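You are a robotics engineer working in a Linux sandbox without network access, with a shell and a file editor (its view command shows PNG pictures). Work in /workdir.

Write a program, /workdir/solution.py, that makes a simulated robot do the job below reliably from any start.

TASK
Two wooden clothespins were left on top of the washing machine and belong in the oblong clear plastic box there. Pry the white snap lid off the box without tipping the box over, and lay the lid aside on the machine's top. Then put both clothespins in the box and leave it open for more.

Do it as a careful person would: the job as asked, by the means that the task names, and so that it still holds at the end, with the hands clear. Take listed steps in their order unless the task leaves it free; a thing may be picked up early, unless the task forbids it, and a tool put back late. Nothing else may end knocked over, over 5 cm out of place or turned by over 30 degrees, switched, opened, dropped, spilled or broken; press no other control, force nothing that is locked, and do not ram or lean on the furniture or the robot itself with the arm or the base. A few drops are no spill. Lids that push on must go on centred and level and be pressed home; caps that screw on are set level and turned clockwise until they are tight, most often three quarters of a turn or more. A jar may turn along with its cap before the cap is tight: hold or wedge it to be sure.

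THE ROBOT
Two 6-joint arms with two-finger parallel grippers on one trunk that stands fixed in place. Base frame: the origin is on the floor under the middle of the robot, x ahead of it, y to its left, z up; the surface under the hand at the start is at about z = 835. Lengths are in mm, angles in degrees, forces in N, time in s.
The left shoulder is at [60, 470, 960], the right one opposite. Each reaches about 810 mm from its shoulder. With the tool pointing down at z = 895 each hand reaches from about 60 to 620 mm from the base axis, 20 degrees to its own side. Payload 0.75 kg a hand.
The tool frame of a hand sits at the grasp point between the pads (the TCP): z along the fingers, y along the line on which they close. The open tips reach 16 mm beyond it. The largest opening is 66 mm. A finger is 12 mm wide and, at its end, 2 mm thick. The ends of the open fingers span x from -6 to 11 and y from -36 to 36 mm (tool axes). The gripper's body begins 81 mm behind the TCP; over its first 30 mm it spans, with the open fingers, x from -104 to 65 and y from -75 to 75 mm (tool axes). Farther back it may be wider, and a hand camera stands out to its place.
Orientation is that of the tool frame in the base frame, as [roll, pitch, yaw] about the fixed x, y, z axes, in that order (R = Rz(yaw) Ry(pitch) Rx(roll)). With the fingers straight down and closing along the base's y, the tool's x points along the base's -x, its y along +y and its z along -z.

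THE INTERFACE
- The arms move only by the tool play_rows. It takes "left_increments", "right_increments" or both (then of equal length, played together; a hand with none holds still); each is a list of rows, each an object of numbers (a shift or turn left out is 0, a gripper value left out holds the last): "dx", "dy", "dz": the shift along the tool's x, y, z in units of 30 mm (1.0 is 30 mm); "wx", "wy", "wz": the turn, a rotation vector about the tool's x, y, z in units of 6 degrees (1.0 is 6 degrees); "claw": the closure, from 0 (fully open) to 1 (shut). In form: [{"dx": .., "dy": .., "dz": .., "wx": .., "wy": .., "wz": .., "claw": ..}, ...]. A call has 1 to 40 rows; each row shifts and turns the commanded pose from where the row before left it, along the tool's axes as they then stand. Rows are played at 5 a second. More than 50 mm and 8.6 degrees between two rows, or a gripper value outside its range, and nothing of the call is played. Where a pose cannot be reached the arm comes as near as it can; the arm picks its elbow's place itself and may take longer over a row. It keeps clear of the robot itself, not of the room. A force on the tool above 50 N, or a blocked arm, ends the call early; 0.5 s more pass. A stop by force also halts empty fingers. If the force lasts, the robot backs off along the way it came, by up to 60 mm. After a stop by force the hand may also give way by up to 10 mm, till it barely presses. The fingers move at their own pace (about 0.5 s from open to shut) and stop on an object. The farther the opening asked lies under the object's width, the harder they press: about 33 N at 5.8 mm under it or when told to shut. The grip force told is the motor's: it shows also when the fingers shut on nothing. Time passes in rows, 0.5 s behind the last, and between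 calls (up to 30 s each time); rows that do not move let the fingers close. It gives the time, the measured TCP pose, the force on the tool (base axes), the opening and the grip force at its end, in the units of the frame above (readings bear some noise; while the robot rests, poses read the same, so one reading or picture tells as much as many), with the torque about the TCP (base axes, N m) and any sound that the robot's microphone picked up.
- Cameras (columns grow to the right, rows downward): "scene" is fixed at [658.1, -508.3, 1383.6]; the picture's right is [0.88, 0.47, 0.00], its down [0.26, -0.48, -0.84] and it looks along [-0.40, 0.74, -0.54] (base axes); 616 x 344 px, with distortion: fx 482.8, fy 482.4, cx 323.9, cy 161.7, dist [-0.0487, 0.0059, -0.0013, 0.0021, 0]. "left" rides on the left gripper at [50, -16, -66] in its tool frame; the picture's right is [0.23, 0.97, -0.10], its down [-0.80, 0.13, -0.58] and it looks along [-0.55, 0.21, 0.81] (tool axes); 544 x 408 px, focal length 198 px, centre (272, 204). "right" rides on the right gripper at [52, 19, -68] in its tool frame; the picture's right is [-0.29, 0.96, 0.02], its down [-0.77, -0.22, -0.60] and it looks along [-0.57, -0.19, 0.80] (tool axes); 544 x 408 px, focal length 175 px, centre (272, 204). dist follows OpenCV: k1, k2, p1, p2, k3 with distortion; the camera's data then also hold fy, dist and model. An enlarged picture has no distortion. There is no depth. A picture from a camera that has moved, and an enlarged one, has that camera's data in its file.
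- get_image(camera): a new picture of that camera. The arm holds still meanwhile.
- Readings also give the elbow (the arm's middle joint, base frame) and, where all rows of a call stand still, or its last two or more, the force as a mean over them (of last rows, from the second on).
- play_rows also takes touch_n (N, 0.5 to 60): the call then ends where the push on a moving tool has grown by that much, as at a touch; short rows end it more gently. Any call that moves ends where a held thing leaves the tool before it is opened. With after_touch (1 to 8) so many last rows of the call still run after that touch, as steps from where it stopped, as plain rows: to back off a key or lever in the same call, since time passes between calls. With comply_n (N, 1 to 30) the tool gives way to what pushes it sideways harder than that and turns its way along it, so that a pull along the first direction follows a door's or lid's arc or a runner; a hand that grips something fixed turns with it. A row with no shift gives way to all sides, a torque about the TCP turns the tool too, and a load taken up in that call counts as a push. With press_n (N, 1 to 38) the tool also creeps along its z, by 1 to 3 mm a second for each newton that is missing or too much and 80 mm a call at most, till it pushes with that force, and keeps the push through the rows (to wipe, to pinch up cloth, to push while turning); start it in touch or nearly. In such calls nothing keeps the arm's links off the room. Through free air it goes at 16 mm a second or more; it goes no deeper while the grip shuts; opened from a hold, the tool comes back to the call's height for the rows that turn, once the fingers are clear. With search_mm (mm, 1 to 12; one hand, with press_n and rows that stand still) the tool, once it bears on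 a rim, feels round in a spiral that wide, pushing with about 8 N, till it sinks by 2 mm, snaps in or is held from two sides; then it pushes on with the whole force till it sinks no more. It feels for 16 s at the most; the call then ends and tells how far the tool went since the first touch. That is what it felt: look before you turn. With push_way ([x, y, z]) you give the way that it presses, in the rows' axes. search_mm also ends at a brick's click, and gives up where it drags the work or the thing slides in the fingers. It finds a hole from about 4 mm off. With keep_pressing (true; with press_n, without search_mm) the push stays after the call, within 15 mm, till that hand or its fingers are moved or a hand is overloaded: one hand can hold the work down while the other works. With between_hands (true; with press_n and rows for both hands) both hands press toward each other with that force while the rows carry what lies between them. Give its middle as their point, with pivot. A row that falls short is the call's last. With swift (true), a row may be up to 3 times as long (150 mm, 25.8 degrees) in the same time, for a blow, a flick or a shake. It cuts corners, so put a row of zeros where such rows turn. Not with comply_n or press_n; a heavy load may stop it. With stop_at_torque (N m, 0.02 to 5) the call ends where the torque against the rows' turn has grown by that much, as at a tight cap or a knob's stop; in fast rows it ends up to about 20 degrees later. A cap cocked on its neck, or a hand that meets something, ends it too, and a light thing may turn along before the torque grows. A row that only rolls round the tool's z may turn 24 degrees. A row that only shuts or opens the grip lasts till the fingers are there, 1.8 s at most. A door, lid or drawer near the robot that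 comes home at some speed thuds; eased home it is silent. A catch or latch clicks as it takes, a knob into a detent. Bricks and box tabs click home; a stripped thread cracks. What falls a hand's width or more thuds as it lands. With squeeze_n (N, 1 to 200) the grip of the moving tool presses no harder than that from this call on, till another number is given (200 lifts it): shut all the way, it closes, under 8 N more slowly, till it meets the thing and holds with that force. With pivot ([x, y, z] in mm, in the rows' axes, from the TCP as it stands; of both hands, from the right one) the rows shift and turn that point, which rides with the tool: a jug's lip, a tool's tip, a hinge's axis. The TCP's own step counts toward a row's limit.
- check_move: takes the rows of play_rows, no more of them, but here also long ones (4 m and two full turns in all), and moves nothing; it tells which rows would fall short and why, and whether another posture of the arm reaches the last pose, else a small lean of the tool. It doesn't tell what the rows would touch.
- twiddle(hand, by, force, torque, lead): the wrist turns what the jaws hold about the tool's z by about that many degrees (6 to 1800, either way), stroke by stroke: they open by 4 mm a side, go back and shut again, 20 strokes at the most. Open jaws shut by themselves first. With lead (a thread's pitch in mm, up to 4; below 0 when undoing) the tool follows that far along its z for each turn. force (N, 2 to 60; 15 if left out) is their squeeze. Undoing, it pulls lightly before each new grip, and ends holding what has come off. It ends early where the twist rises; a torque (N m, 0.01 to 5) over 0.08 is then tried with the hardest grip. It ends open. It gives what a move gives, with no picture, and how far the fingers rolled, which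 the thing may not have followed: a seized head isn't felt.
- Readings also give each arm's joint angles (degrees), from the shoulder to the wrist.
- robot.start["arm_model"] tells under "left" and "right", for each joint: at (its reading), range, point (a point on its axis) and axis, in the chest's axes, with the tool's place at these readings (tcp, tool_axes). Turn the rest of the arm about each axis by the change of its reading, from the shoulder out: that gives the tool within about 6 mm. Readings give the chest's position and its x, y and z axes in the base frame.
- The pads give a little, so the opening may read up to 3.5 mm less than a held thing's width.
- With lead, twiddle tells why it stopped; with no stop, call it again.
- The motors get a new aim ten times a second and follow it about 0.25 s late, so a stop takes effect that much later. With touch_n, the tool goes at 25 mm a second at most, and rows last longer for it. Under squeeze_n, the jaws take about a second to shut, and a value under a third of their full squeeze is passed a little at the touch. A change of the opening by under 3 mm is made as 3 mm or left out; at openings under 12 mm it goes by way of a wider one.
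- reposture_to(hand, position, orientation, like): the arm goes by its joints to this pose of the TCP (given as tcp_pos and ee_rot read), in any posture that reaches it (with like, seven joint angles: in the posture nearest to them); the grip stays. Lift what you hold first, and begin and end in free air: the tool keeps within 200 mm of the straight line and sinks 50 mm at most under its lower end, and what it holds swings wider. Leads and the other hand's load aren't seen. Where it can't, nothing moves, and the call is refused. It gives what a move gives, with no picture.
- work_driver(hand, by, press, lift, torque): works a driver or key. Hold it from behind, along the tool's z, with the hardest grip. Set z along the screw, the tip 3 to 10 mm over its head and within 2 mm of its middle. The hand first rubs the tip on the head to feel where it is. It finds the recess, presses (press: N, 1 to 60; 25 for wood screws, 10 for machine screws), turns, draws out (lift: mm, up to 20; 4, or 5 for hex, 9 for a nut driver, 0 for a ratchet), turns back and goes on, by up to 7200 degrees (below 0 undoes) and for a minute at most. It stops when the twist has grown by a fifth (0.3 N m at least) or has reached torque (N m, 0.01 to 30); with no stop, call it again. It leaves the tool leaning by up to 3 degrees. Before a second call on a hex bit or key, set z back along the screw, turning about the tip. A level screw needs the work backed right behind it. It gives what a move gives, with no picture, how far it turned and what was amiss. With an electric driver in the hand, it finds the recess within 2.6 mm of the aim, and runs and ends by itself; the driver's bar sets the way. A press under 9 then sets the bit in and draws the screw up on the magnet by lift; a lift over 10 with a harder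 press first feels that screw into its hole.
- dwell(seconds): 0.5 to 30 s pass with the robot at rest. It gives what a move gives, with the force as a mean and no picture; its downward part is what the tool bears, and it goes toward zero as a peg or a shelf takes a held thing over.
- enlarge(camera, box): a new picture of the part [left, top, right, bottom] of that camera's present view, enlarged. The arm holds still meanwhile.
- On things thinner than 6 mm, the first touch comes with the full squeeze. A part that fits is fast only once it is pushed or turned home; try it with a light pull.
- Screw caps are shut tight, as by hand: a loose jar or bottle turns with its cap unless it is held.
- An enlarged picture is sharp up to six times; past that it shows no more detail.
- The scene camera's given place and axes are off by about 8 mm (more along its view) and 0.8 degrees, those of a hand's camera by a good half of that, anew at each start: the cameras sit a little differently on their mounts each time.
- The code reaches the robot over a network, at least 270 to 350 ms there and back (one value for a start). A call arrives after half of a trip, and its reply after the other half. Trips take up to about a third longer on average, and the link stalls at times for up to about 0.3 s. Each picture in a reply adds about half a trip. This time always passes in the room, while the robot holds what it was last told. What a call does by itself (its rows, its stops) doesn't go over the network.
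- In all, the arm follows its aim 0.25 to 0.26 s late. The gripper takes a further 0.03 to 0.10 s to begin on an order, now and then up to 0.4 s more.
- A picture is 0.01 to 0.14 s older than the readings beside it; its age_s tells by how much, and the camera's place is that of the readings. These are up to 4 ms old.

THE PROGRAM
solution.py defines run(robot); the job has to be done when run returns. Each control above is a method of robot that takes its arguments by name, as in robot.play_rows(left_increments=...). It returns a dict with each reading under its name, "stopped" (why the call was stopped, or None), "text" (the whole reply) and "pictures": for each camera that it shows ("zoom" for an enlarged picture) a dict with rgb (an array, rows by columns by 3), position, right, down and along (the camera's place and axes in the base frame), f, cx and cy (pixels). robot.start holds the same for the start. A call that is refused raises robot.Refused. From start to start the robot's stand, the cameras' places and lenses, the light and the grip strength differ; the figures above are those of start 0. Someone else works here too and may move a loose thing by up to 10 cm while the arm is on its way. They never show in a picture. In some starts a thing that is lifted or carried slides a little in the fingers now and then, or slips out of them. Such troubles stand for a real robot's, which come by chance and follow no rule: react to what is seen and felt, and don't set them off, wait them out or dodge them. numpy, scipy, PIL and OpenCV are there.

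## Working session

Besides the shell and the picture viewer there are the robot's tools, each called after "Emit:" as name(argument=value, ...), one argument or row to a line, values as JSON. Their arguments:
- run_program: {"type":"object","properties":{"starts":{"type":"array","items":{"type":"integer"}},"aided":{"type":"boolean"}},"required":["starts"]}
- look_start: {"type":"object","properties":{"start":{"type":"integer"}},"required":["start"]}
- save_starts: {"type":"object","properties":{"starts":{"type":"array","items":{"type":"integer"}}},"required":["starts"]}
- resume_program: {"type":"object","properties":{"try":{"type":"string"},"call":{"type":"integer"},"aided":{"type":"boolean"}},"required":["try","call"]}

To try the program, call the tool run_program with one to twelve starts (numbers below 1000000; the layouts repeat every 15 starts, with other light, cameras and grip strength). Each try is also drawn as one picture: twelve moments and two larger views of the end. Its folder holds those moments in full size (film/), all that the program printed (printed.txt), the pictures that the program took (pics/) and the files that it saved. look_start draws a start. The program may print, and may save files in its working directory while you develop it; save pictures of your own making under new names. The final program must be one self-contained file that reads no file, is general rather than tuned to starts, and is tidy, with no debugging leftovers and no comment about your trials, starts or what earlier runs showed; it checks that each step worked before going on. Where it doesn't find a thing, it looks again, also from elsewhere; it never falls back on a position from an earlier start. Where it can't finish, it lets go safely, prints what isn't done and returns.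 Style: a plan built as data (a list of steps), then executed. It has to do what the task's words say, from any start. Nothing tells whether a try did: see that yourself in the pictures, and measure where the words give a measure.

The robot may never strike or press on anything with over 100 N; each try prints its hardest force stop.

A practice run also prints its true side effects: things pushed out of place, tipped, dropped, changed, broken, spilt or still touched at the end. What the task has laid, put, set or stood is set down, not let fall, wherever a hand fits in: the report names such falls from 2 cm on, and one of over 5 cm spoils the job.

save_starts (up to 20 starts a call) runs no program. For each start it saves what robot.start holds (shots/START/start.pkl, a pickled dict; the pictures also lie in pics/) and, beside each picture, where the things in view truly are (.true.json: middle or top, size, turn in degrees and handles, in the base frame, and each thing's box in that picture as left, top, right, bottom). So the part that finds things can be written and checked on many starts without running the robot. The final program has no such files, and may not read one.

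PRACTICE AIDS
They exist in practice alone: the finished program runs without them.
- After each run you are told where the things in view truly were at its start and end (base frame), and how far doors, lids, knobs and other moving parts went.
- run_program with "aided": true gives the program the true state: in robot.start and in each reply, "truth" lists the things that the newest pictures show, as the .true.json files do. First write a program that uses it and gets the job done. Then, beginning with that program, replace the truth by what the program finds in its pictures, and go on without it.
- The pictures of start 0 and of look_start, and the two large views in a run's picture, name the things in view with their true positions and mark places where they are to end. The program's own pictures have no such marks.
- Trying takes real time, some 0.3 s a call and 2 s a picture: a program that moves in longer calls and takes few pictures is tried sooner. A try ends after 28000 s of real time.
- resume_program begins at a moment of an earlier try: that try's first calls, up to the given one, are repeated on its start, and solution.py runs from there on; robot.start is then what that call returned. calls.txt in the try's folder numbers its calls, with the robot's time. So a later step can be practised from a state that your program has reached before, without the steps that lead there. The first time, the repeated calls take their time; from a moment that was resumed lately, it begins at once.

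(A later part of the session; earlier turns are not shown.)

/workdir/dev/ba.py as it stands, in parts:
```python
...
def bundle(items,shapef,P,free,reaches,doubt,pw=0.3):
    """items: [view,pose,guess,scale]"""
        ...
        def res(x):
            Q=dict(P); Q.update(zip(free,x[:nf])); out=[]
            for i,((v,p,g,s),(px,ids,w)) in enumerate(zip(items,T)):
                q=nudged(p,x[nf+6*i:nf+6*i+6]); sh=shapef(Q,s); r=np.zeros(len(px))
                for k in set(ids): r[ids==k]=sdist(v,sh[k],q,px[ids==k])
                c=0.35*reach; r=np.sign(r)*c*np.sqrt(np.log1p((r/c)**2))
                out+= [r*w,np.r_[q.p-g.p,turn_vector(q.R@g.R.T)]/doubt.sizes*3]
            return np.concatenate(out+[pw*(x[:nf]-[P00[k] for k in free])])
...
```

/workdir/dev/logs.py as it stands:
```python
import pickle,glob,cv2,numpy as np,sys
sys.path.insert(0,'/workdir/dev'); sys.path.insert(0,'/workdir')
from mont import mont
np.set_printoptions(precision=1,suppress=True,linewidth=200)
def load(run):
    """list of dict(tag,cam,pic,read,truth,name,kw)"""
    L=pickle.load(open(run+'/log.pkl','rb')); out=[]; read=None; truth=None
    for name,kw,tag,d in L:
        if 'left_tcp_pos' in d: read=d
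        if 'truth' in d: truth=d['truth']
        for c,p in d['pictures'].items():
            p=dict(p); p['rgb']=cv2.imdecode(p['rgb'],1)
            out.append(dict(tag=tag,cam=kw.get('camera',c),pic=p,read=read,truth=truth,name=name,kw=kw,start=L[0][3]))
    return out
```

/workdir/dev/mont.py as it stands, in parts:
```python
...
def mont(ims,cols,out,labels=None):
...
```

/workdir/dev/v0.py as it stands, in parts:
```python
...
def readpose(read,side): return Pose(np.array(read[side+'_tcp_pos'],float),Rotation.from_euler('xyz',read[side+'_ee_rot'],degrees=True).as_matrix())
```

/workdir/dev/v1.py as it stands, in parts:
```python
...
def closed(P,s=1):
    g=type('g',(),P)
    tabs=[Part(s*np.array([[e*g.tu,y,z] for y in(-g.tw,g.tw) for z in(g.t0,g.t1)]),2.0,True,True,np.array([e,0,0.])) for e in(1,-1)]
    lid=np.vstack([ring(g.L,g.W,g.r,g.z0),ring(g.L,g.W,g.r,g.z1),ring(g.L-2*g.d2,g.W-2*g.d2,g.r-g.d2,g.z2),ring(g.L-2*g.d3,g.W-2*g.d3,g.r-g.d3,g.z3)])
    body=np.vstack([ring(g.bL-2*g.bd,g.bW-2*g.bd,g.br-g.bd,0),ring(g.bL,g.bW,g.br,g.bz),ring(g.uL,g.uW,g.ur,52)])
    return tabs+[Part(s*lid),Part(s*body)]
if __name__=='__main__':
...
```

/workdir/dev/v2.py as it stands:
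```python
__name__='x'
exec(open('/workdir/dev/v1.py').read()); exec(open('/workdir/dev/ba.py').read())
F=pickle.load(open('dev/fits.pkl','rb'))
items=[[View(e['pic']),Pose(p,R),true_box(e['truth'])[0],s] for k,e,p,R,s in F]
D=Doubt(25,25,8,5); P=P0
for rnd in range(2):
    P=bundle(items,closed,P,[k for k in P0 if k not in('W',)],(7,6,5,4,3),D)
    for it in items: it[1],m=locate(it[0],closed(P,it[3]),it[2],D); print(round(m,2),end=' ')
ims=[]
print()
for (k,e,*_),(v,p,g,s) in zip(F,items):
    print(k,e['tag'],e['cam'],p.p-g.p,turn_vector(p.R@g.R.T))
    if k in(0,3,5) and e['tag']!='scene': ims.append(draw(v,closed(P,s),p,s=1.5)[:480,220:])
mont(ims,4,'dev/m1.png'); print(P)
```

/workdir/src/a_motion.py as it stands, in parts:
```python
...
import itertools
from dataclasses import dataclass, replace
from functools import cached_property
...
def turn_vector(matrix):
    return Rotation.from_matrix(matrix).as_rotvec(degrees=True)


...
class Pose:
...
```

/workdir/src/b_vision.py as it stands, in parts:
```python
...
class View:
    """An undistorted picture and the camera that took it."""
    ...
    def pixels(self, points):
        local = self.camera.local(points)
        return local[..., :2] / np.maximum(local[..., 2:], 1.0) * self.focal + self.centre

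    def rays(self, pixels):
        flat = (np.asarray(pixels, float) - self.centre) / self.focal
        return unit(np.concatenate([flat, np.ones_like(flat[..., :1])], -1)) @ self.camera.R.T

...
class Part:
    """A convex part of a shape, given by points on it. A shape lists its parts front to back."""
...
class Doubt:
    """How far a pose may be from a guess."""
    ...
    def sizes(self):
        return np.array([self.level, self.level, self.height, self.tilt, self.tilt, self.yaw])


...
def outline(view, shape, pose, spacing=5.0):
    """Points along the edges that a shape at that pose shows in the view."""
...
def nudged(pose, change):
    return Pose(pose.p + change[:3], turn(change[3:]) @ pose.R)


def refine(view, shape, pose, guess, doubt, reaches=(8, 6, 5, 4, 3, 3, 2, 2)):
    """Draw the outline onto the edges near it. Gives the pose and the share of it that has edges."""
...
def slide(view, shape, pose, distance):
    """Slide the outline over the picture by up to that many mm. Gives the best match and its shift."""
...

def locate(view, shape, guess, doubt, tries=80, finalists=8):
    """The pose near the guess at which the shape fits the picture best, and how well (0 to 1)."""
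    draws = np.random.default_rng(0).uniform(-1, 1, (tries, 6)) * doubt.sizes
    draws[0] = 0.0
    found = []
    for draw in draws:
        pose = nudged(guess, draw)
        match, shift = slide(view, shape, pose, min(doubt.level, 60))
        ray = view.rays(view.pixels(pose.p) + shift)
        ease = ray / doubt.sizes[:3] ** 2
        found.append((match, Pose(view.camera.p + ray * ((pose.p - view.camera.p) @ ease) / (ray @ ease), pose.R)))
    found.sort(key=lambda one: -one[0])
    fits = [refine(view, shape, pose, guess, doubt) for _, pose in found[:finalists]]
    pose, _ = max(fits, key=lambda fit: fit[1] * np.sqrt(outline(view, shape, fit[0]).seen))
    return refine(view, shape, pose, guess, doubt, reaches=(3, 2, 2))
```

View /workdir/dev/m1.png

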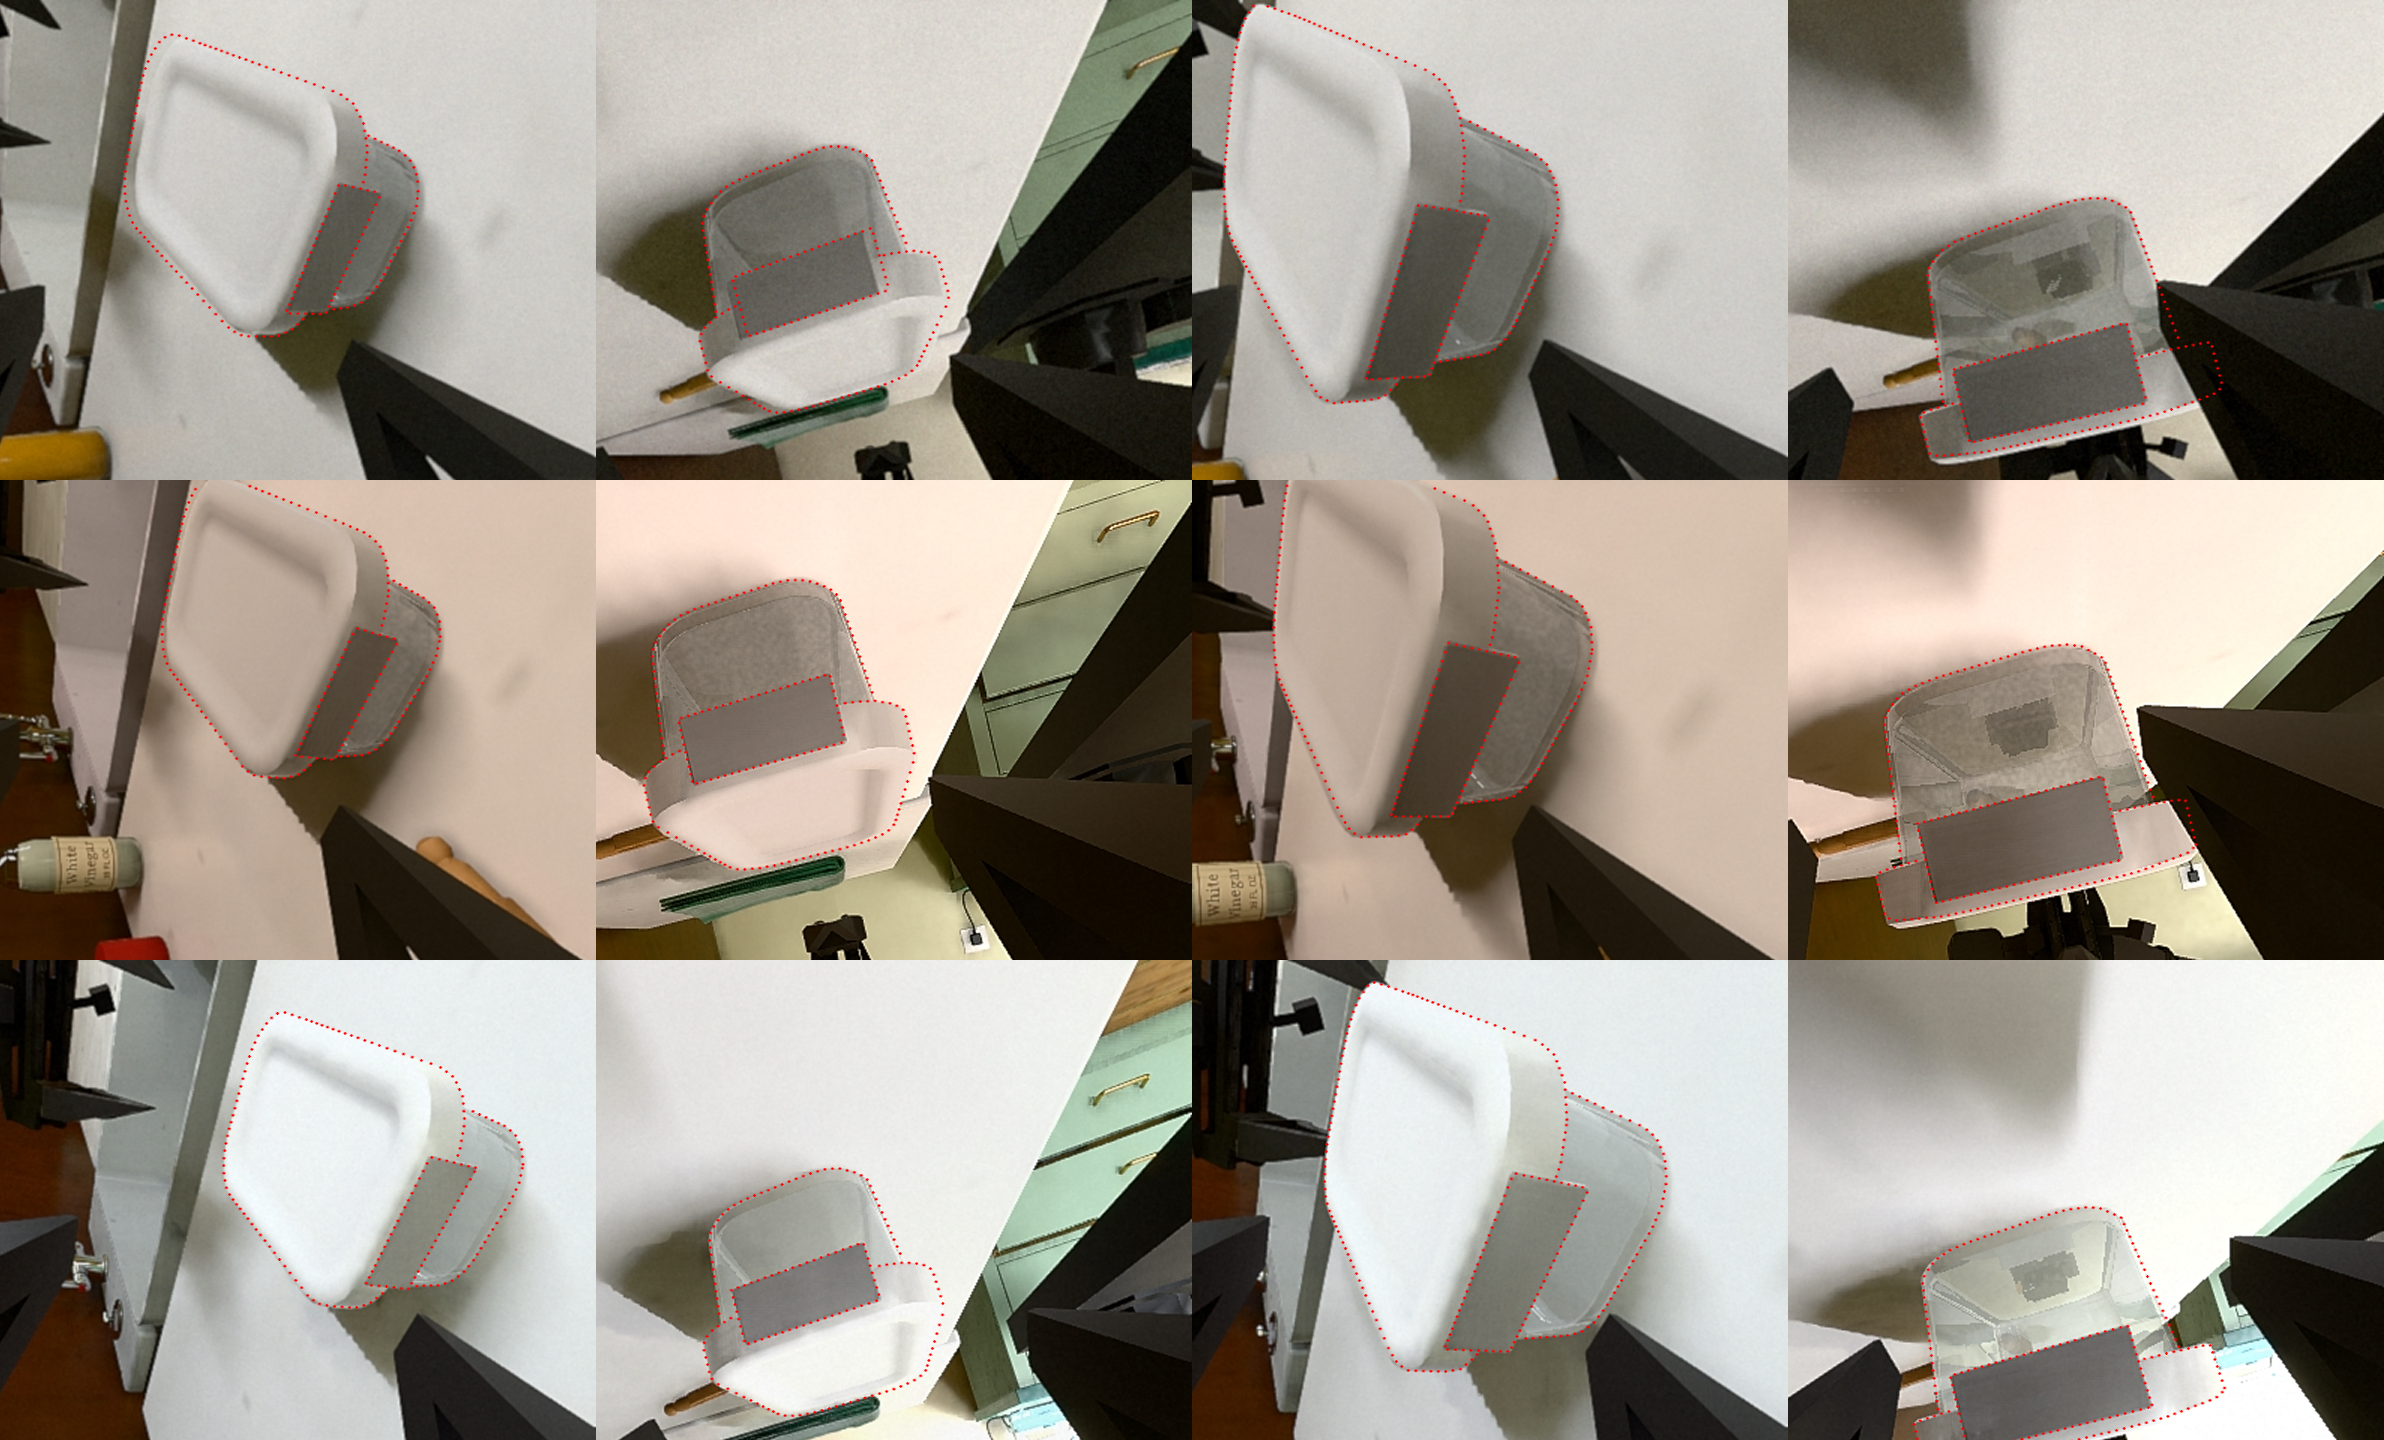

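```bash
cd /workdir && python - <<'EOF'
s=open('src/b_vision.py').read()
i=s.index('def locate(')
s=s[:i]+'''def slid(view, shape, pose, doubt):
    """The pose, moved to where its outline matches best when slid over the picture, and the match."""
    match, shift = slide(view, shape, pose, min(doubt.level, 60))
    ray = view.rays(view.pixels(pose.p) + shift)
    ease = ray / doubt.sizes[:3] ** 2
    return Pose(view.camera.p + ray * ((pose.p - view.camera.p) @ ease) / (ray @ ease), pose.R), match


def locate(view, shape, guess, doubt, tries=100):
    """The pose near the guess at which the shape fits the picture best, and how well (0 to 1)."""
    def merit(fit):
        return fit[1] * np.sqrt(outline(view, shape, fit[0]).seen)

    draws = np.random.default_rng(0).uniform(-1, 1, (tries, 6))
    draws[0] = 0.0
    rough = sorted((slid(view, shape, nudged(guess, draw * doubt.sizes), doubt) for draw in draws),
                   key=lambda fit: -fit[1])
    best = max((refine(view, shape, pose, guess, doubt) for pose, _ in rough[:10]), key=merit)
    close = Doubt(*np.minimum(astuple(doubt), (6, 6, 3, 3)))
    for draw in draws[:10]:
        pose, _ = slid(view, shape, nudged(best[0], draw * close.sizes), close)
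        best = max(best, refine(view, shape, pose, guess, doubt), key=merit)
    return refine(view, shape, best[0], guess, doubt, reaches=(3, 2, 2))
'''
open('src/b_vision.py','w').write(s)
EOF
sed -i 's/^from dataclasses import dataclass, replace/from dataclasses import astuple, dataclass, replace/' src/a_motion.py
sed -i 's/^P0=.*/P0=dict(tu=81.8,tw=23.6,t0=40,t1=60.4,L=162.5,W=93,r=28,z0=49,z1=63.8,d2=3,z2=64.6,d3=7,z3=65,bL=142,bW=69.7,br=21.5,bd=3.3,bz=3.5,uL=146,uW=78,ur=21)/; s/Part(s\*body)\]/Part(s*body,0.7)]/' dev/v1.py
python dev/v1.py >/dev/null; sed -i "s/not in('W',)/not in('W','d2','d3','z3')/; s/(7,6,5,4,3)/(4,4,3,3,2)/" dev/v2.py; python dev/v2.py | tail -36
```

```text
4 0.605 {'tu': 81.6, 'tw': 23.6, 't0': 39.9, 't1': 60.3, 'L': 163.1, 'r': 28.2, 'z0': 49.0, 'z1': 63.0, 'z2': 64.2, 'bL': 141.2, 'bW': 69.9, 'br': 21.2, 'bd': 3.0, 'bz': 4.4, 'uL': 145.2, 'uW': 79.6, 'ur': 22.3}
3 0.534 {'tu': 81.5, 'tw': 23.6, 't0': 39.9, 't1': 60.3, 'L': 162.9, 'r': 28.2, 'z0': 49.0, 'z1': 63.1, 'z2': 64.2, 'bL': 141.1, 'bW': 69.9, 'br': 21.2, 'bd': 3.1, 'bz': 4.5, 'uL': 144.9, 'uW': 79.6, 'ur': 22.3}
3 0.513 {'tu': 81.4, 'tw': 23.6, 't0': 39.9, 't1': 60.3, 'L': 162.7, 'r': 28.2, 'z0': 49.0, 'z1': 63.1, 'z2': 64.2, 'bL': 141.1, 'bW': 69.9, 'br': 21.3, 'bd': 3.1, 'bz': 4.5, 'uL': 145.0, 'uW': 79.7, 'ur': 22.4}
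2 0.453 {'tu': 81.3, 'tw': 23.6, 't0': 40.0, 't1': 60.4, 'L': 162.5, 'r': 28.3, 'z0': 49.0, 'z1': 63.2, 'z2': 64.2, 'bL': 140.9, 'bW': 69.9, 'br': 21.3, 'bd': 3.2, 'bz': 4.6, 'uL': 144.9, 'uW': 79.7, 'ur': 22.6}
0.75 0.68 0.75 0.73 0.73 0.82 0.81 0.66 0.82 0.7 0.77 0.76 0.77 0.84 0.72 0.76 0.72 0.8 0.8 0.77 0.65 0.7 0.78 0.73 0.81 0.81 0.75 0.76 0.75 0.79 
0 scene scene [-7.5  6.1  0.6] [ 1.1 -0.9  0.3]
0 far left [  5.4 -11.1  -8.9] [ 0.4 -2.9 -1.6]
0 far right [-11.   -8.8  -6.7] [-0.3 -0.8  3.3]
0 near left [  2.6 -12.6  -7.5] [-0.1 -2.8 -1.8]
0 near right [-10.8  -6.8  -5.1] [-0.6 -0.9  3.3]
1 scene scene [  0.2   9.3 -19.2] [0.9 0.2 0. ]
1 far left [-5.7 -4.   2.1] [-1.1  2.2  0.4]
1 far right [-17.6  -3.3 -19.8] [-3.2  1.4  2.9]
1 near left [-3.  -3.5  2.2] [-1.2  2.   0.3]
1 near right [-17.5   2.7 -10.3] [0.4 1.1 4. ]
2 scene scene [-0.3  8.2 10.3] [ 0.1 -0.1  0.4]
2 far left [-4.6 -3.3  1.9] [-0.8  2.2  0.4]
2 far right [-16.2   1.3 -12.3] [-1.8  1.2  3.5]
2 near left [-2.1 -4.2  2.2] [-1.1  2.1  0.7]
2 near right [-14.7   6.5  -5. ] [1.4 0.4 4.2]
3 scene scene [-10.2  -0.9  -2.5] [0.  0.3 0. ]
3 far left [-11.9   4.9  -5.3] [ 0.8  1.  -1.3]
3 far right [-8.   2.3 -1.9] [0.5 3.1 0.6]
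3 near left [-10.    2.6  -5.2] [ 1.2  0.4 -0.8]
3 near right [-2.1  5.6  4.8] [ 4.3  2.1 -0.7]
4 scene scene [-1.6  5.1 -0.6] [-0.1  0.2 -0.4]
4 far left [-5.7 -9.4 -2.2] [-1.   3.7  0.5]
4 far right [  1.3  -3.1 -16.7] [-2.  -0.4 -0.7]
4 near left [-1.2 -8.5 -2.4] [-1.3  3.7  0.5]
4 near right [ -2.2   0.4 -11.7] [ 0.6 -0.9 -0. ]
5 scene scene [ 0.9 -8.6  4.6] [0.1 0.3 0.3]
5 far left [ 3.6  4.3 -5.8] [ 0.4 -0.6  2.1]
5 far right [ 9.9 -7.3 14.1] [ 3.3 -0.8 -0.8]
5 near left [ 1.   4.  -7.1] [ 0.5 -0.7  2.1]
5 near right [  9.4 -10.7   8.9] [ 1.2 -0.9 -1.2]
{'tu': 81.31428689637974, 'tw': 23.59950304262399, 't0': 39.954612383575245, 't1': 60.39274848309689, 'L': 162.50229966875318, 'W': 93, 'r': 28.2777474521767, 'z0': 49.037979923254156, 'z1': 63.24605984169649, 'd2': 3, 'z2': 64.22528519903942, 'd3': 7, 'z3': 65, 'bL': 140.94796845467218, 'bW': 69.94366515703122, 'br': 21.321435176681145, 'bd': 3.2466474684979527, 'bz': 4.6389734746263835, 'uL': 144.88862227218812, 'uW': 79.69292947199912, 'ur': 22.560536794187513}
```

```bash
cd /workdir && cat > dev/v3.py <<'EOF'
exec(open('/workdir/dev/v0.py').read()); exec(open('/workdir/dev/ba.py').read())
F0=dict(xa=-6,xb=6,t=1.5,Xa=-14,Xb=14,Y=50,Yi=33,z=16,Xc=14)
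def fingers(P,s=1):
    g=type('g',(),P); zb=-40
    pts=np.array([[g.xa,33,g.z],[g.xb,33,g.z],[g.xa,33+g.t,g.z],[g.xb,33+g.t,g.z],[g.Xa,g.Yi,zb],[g.Xb,33,zb],[g.Xc,g.Y,zb]])
    return [Part(pts*(1,e,1),1.0,True) for e in(1,-1)]
items=[];D=Doubt(6,6,0.7,0.7); tools=[]
for k in range(6):
    for e in load(f'runs/013_start{k}'):
        if e['tag']!='cal': continue
        v=View(e['pic']); g=readpose(e['read'],e['cam']); p,m=locate(v,fingers(F0),g,D); items.append([v,p,g,1])
mont([draw(v,fingers(F0),g,draw(v,fingers(F0),p),(0,255,0)) for v,p,g,s in items],4,'dev/m1.png')
EOF
python dev/v3.py
```

```text
(no output)
```

View /workdir/dev/m1.png

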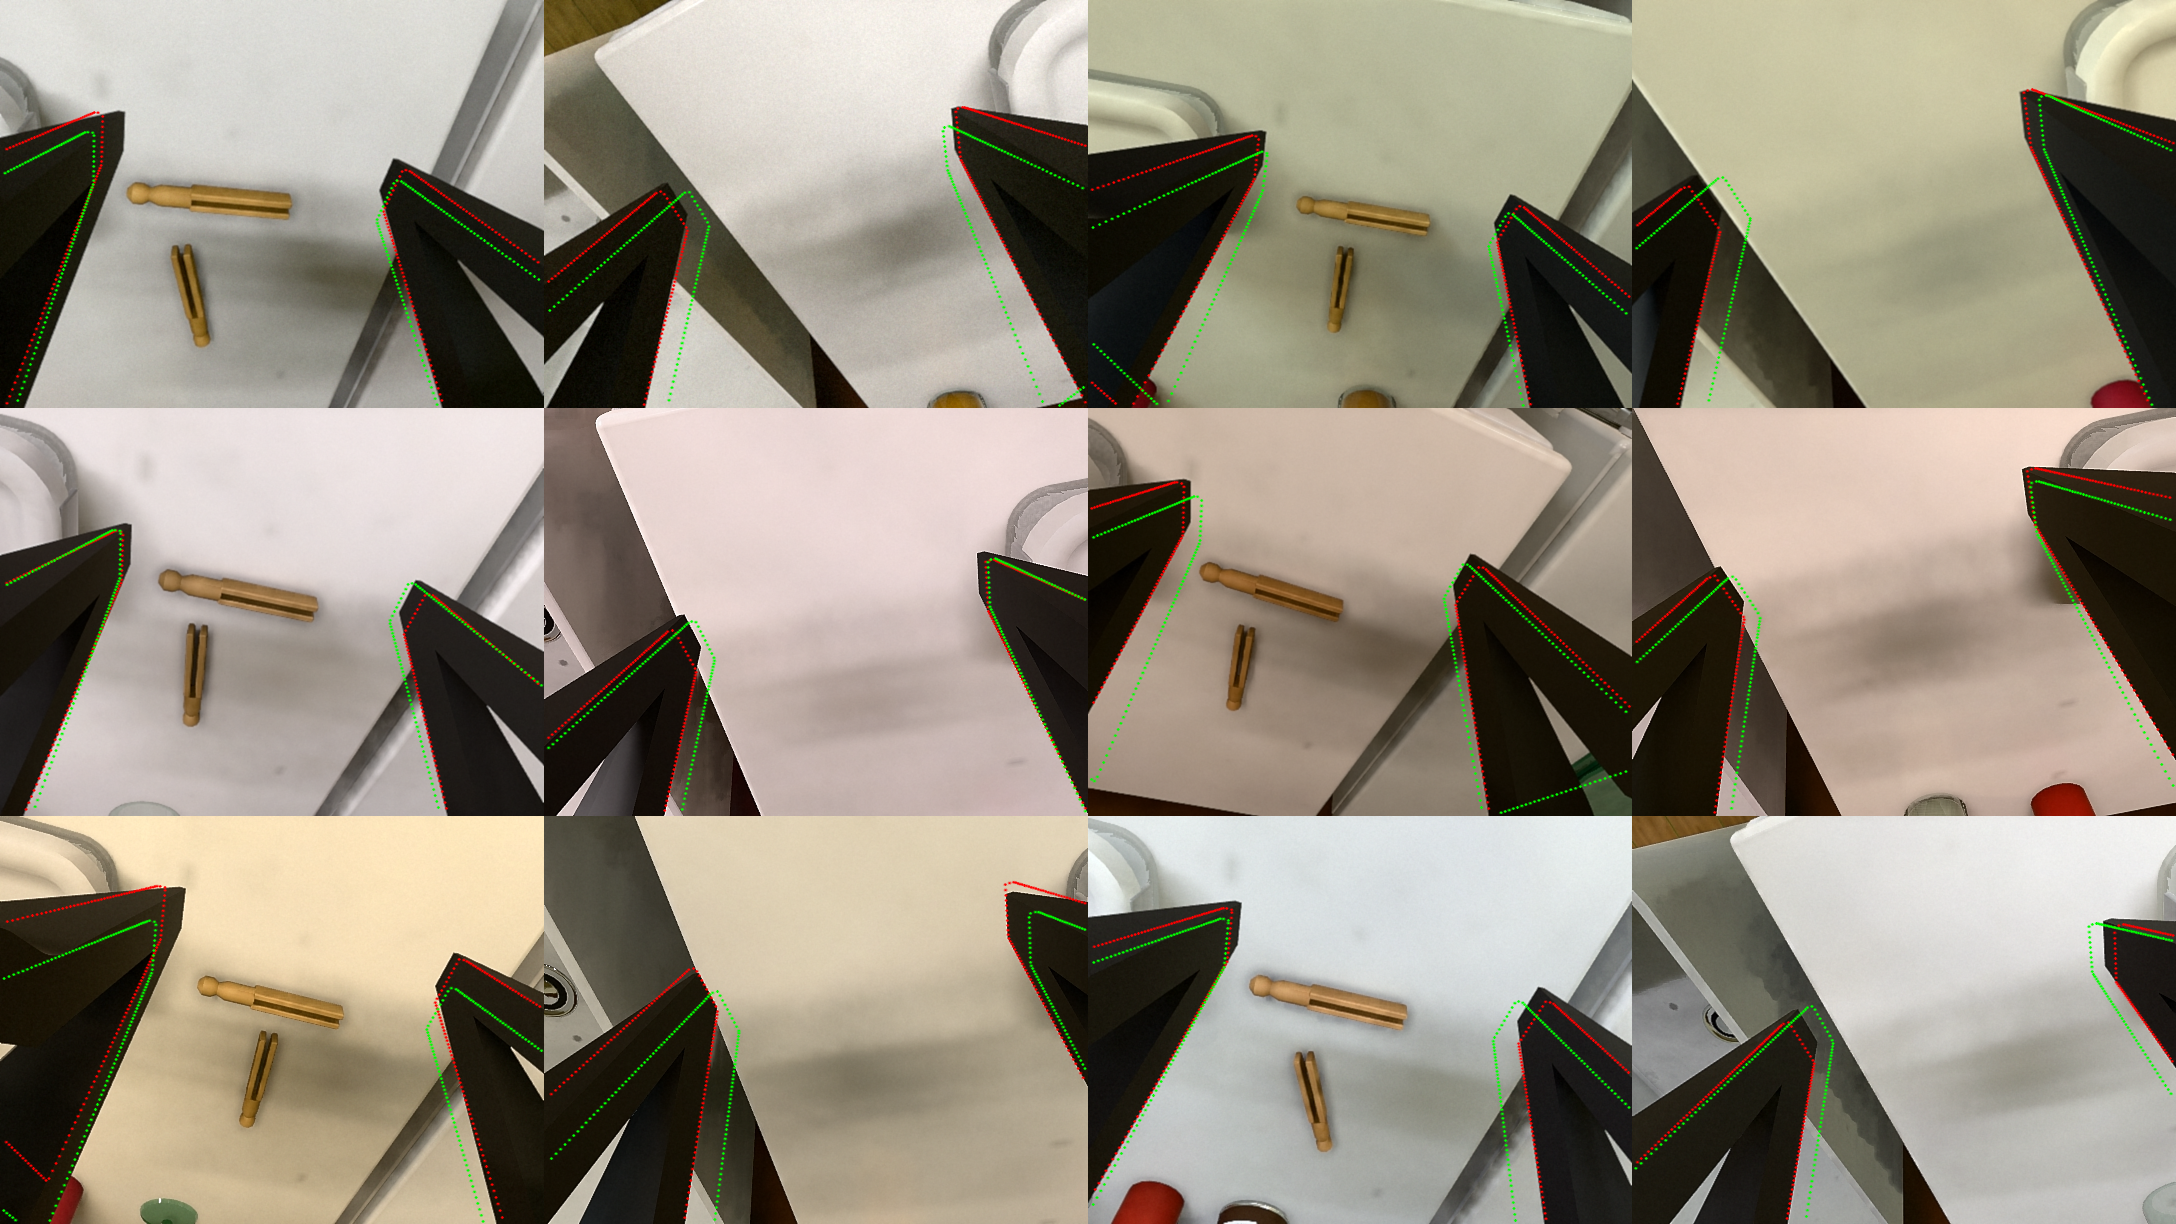

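```bash
cd /workdir && cat > dev/v3.py <<'EOF'
exec(open('/workdir/dev/v0.py').read()); exec(open('/workdir/dev/ba.py').read())
F0=dict(xa=-6,xb=6,t=1.5,Xa=-16,Xb=20,Y=55,z=16,Xc=20)
def fingers(P,s=1):
    g=type('g',(),P); zb=-50
    pts=np.array([[g.xa,33,g.z],[g.xb,33,g.z],[g.xa,33+g.t,g.z],[g.xb,33+g.t,g.z],[g.Xa,33,zb],[g.Xc,g.Y,zb]])
    return [Part(pts*(1,e,1),1.0,True) for e in(1,-1)]
def crop(p,box):
    p=dict(p); l,t,r,b=box; z=544/(r-l); p['rgb']=cv2.resize(p['rgb'][t:b,l:r],(544,408),interpolation=cv2.INTER_CUBIC); p['f']*=z; p['cx']=(p['cx']-l)*z; p['cy']=(p['cy']-t)*z; return p
def binz(p):
    p=dict(p); g=cv2.GaussianBlur(p['rgb'].mean(2),(0,0),1); w=np.percentile(g,80); g=np.clip((g/w-0.4)/0.3,0,1)*200; p['rgb']=np.dstack([g]*3); return p
if __name__=='__main__':
  items=[];D=Doubt(6,6,0.7,0.7); raw=[]
  for k in range(6):
    for e in load(f'runs/013_start{k}'):
        if e['tag']!='cal': continue
        g=readpose(e['read'],e['cam']); raw.append((e['pic'],g))
  for k in range(6,20):
    st=pickle.load(open(f'shots/{k}/start.pkl','rb'))
    for c in('left','right'): raw.append((crop(st['pictures'][c],[150,112,394,295]),readpose(st,c)))
  items=[[View(binz(p)),g,g,1] for p,g in raw]
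  P=bundle(items,fingers,F0,['xa','xb','t','Xa','Y','Xc','z'],(40,30,20,15,10,6),D)
  for it,(p,g) in zip(items,raw): it[0]=View(p); it[1],m=locate(it[0],fingers(P),g,D); print(round(m,2),end=' ')
  P=bundle(items,fingers,P,['xa','xb','t','Xa','Y','Xc','z'],(4,3,3,2),D)
  E=np.array([np.r_[(p.p-g.p)@v.camera.R,turn_vector(p.R@g.R.T)@v.camera.R] for v,p,g,s in items]); print(E[::2].mean(0),E[1::2].mean(0),E.std(0),np.abs(E).max(0))
  mont([draw(v,fingers(P),g,draw(v,fingers(P),p),(0,255,0)) for v,p,g,s in items[:16]],4,'dev/m1.png')
EOF
python dev/v3.py
```

```text
40 9.153 {'xa': -2.8, 'xb': 6.4, 't': -1.7, 'Xa': -15.2, 'Y': 58.6, 'Xc': 21.2, 'z': 15.8}
30 1.898 {'xa': -1.0, 'xb': 7.1, 't': -2.5, 'Xa': -15.7, 'Y': 56.3, 'Xc': 21.6, 'z': 12.7}
20 1.24 {'xa': -0.9, 'xb': 7.5, 't': -2.5, 'Xa': -15.4, 'Y': 53.4, 'Xc': 22.7, 'z': 11.6}
15 1.005 {'xa': -0.7, 'xb': 7.8, 't': -2.4, 'Xa': -15.1, 'Y': 52.0, 'Xc': 23.4, 'z': 11.1}
10 1.499 {'xa': -0.1, 'xb': 8.3, 't': -2.6, 'Xa': -14.7, 'Y': 51.9, 'Xc': 23.9, 'z': 10.7}
6 1.923 {'xa': 1.1, 'xb': 9.3, 't': -2.9, 'Xa': -14.1, 'Y': 52.1, 'Xc': 24.6, 'z': 10.2}
0.9 0.92 0.93 0.88 0.94 0.93 0.93 0.89 0.8 0.92 0.94 0.92 0.89 0.9 0.83 0.77 0.83 0.81 0.82 0.84 0.87 0.89 0.94 0.85 0.88 0.78 0.89 0.64 0.9 0.82 0.87 0.76 0.89 0.66 0.9 0.8 0.95 0.7 0.88 0.77 4 2.012 {'xa': 3.4, 'xb': 11.2, 't': -3.4, 'Xa': -12.9, 'Y': 51.2, 'Xc': 25.7, 'z': 8.3}
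3 1.822 {'xa': 5.8, 'xb': 13.3, 't': -4.0, 'Xa': -11.3, 'Y': 51.5, 'Xc': 27.2, 'z': 6.8}
3 1.773 {'xa': 7.8, 'xb': 15.1, 't': -4.3, 'Xa': -9.8, 'Y': 52.1, 'Xc': 28.4, 'z': 5.7}
2 1.414 {'xa': 10.2, 'xb': 17.2, 't': -4.7, 'Xa': -8.0, 'Y': 51.9, 'Xc': 30.2, 'z': 4.8}
[-1.7  3.   2.5 -0.   0.4 -0. ] [ 1.3  3.8  0.9 -0.1 -0.4  0.2] [2.4 2.4 4.7 0.3 0.5 0.3] [ 7.   8.6 12.1  0.6  1.3  0.7]
numpy/_core/fromnumeric.py:3860: RuntimeWarning: Mean of empty slice.
  return _methods._mean(a, axis=axis, dtype=dtype,
numpy/_core/_methods.py:144: RuntimeWarning: invalid value encountered in divide
  ret = ret.dtype.type(ret / rcount)
```

View /workdir/dev/m1.png

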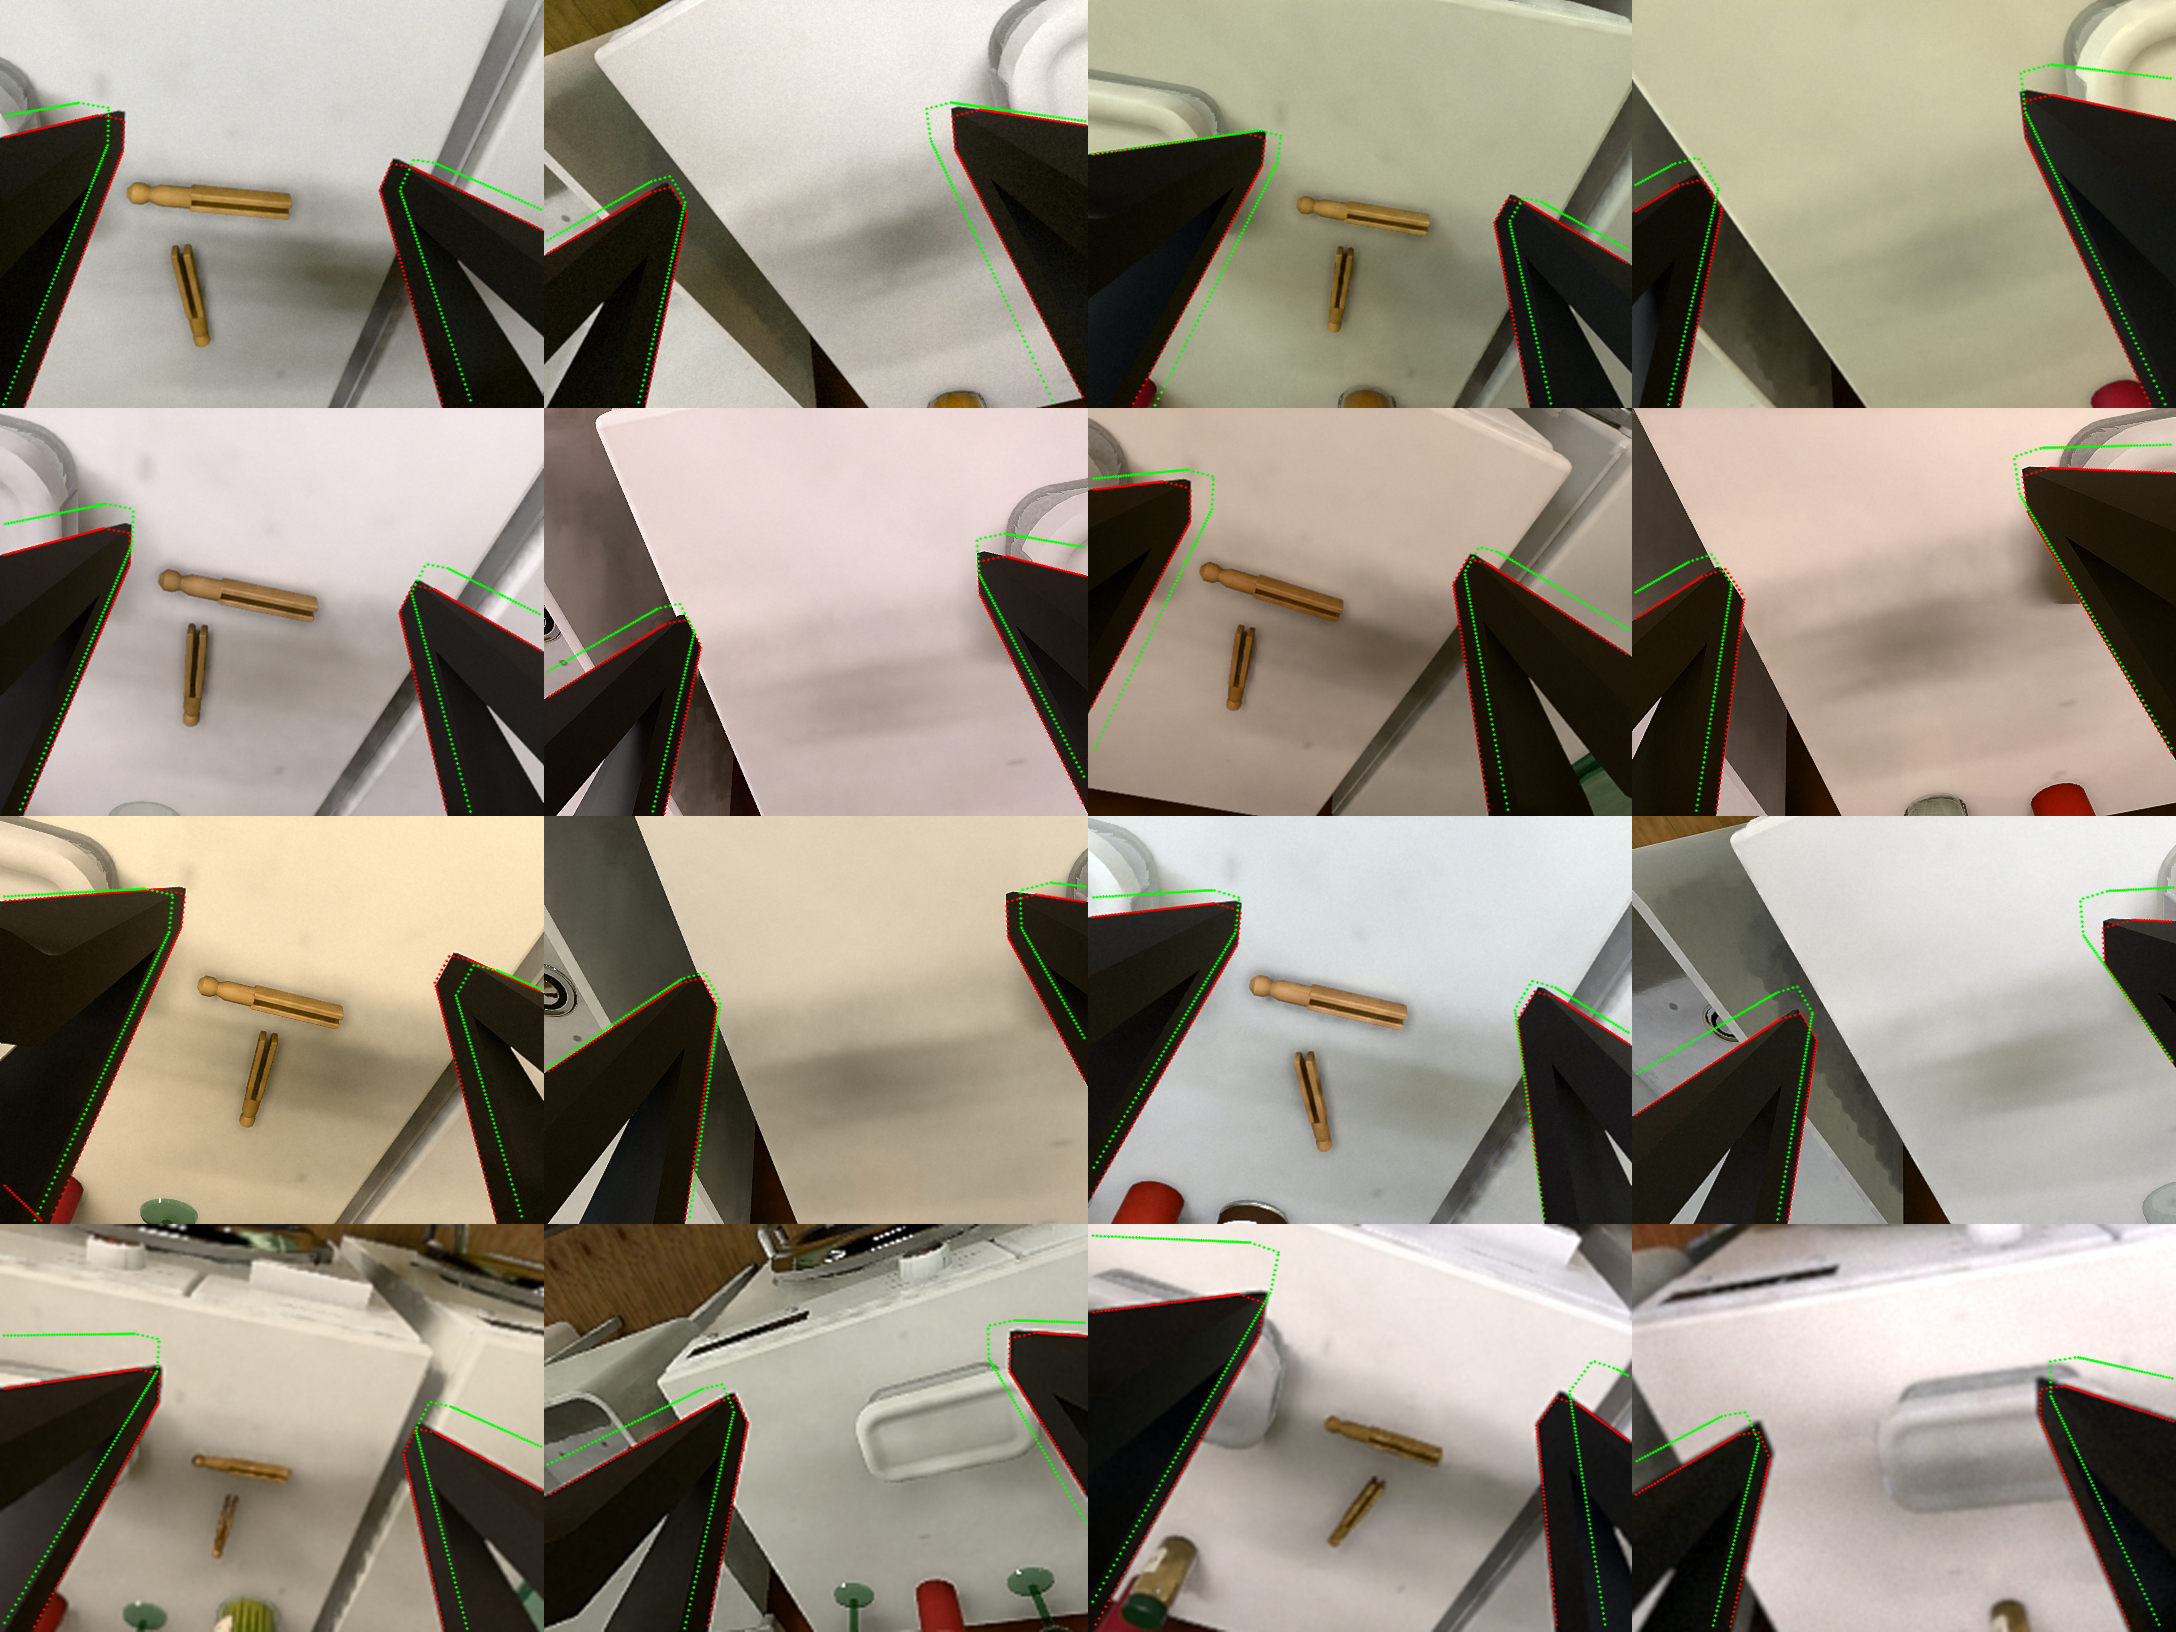

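```bash
cd /workdir && python - <<'EOF'
s=open('dev/v3.py').read()
s=s.replace("F0=dict(xa=-6,xb=6,t=1.5,Xa=-16,Xb=20,Y=55,z=16,Xc=20)","F0=dict(xa=-3,xb=6,t=1.5,Xa=-16,Y=55,z=16,Xc=21,yi=33,Yi=33)")
s=s.replace("pts=np.array([[g.xa,33,g.z],[g.xb,33,g.z],[g.xa,33+g.t,g.z],[g.xb,33+g.t,g.z],[g.Xa,33,zb],[g.Xc,g.Y,zb]])","pts=np.array([[g.xa,g.yi,g.z],[g.xb,g.yi,g.z],[g.xb,g.yi+g.t,g.z],[g.Xa,g.Yi,zb],[g.Xc,g.Y,zb]])")
s=s.replace("['xa','xb','t','Xa','Y','Xc','z']","['xa','xb','yi','Xa','Y','Xc','Yi','t']").replace("P=bundle(items,fingers,F0,['xa','xb','yi','Xa','Y','Xc','Yi','t']","P=bundle(items,fingers,F0,['xa','xb','yi','Xa','Y','Xc','Yi']").replace("items[:16]","items[:8]")
open('dev/v3.py','w').write(s)
s=open('dev/ba.py').read()
s=s.replace("c=0.35*reach; r=np.sign(r)*c*np.sqrt(np.log1p((r/c)**2))","c=0.35*reach; r=np.sign(r)*c*np.sqrt(np.log1p((r/c)**2))")
open('dev/ba.py','w').write(s)
EOF
python dev/v3.py 2>/dev/null
```

```text
40 9.447 {'xa': -1.8, 'xb': 7.0, 'yi': 31.4, 'Xa': -24.0, 'Y': 66.3, 'Xc': 19.2, 'Yi': 37.4}
30 1.534 {'xa': -1.8, 'xb': 7.1, 'yi': 31.7, 'Xa': -24.4, 'Y': 63.6, 'Xc': 20.4, 'Yi': 37.7}
20 1.194 {'xa': -1.9, 'xb': 7.3, 'yi': 31.8, 'Xa': -24.8, 'Y': 62.8, 'Xc': 21.0, 'Yi': 38.0}
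15 0.976 {'xa': -1.8, 'xb': 7.4, 'yi': 31.9, 'Xa': -24.9, 'Y': 62.7, 'Xc': 21.2, 'Yi': 38.2}
10 1.204 {'xa': -1.5, 'xb': 7.7, 'yi': 32.0, 'Xa': -24.6, 'Y': 62.5, 'Xc': 21.6, 'Yi': 38.3}
6 1.605 {'xa': -1.0, 'xb': 8.3, 'yi': 32.0, 'Xa': -24.2, 'Y': 62.4, 'Xc': 22.3, 'Yi': 38.4}
0.95 0.95 0.95 0.94 0.95 0.94 0.96 0.92 0.95 0.94 0.96 0.94 0.89 0.92 0.88 0.81 0.84 0.78 0.85 0.89 0.93 0.92 0.95 0.89 0.91 0.82 0.9 0.92 0.94 0.88 0.86 0.81 0.94 0.8 0.93 0.87 0.96 0.9 0.89 0.83 4 1.926 {'xa': -0.3, 'xb': 9.1, 'yi': 32.5, 'Xa': -23.4, 'Y': 62.5, 'Xc': 22.7, 'Yi': 38.7, 't': 1.4}
3 1.697 {'xa': 0.7, 'xb': 10.3, 'yi': 32.7, 'Xa': -22.4, 'Y': 63.0, 'Xc': 23.8, 'Yi': 38.9, 't': 1.5}
3 1.557 {'xa': 1.8, 'xb': 11.3, 'yi': 32.7, 'Xa': -21.4, 'Y': 63.1, 'Xc': 24.8, 'Yi': 39.0, 't': 1.5}
2 1.304 {'xa': 3.1, 'xb': 12.7, 'yi': 32.8, 'Xa': -20.2, 'Y': 63.5, 'Xc': 26.0, 'Yi': 39.1, 't': 1.5}
[ 0.3  3.2  2.9  0.  -0.1  0.1] [-0.6  4.2  1.3 -0.   0.1 -0. ] [2.2 2.6 5.4 0.2 0.2 0.3] [ 5.7  9.7 13.5  0.5  0.5  0.6]
```

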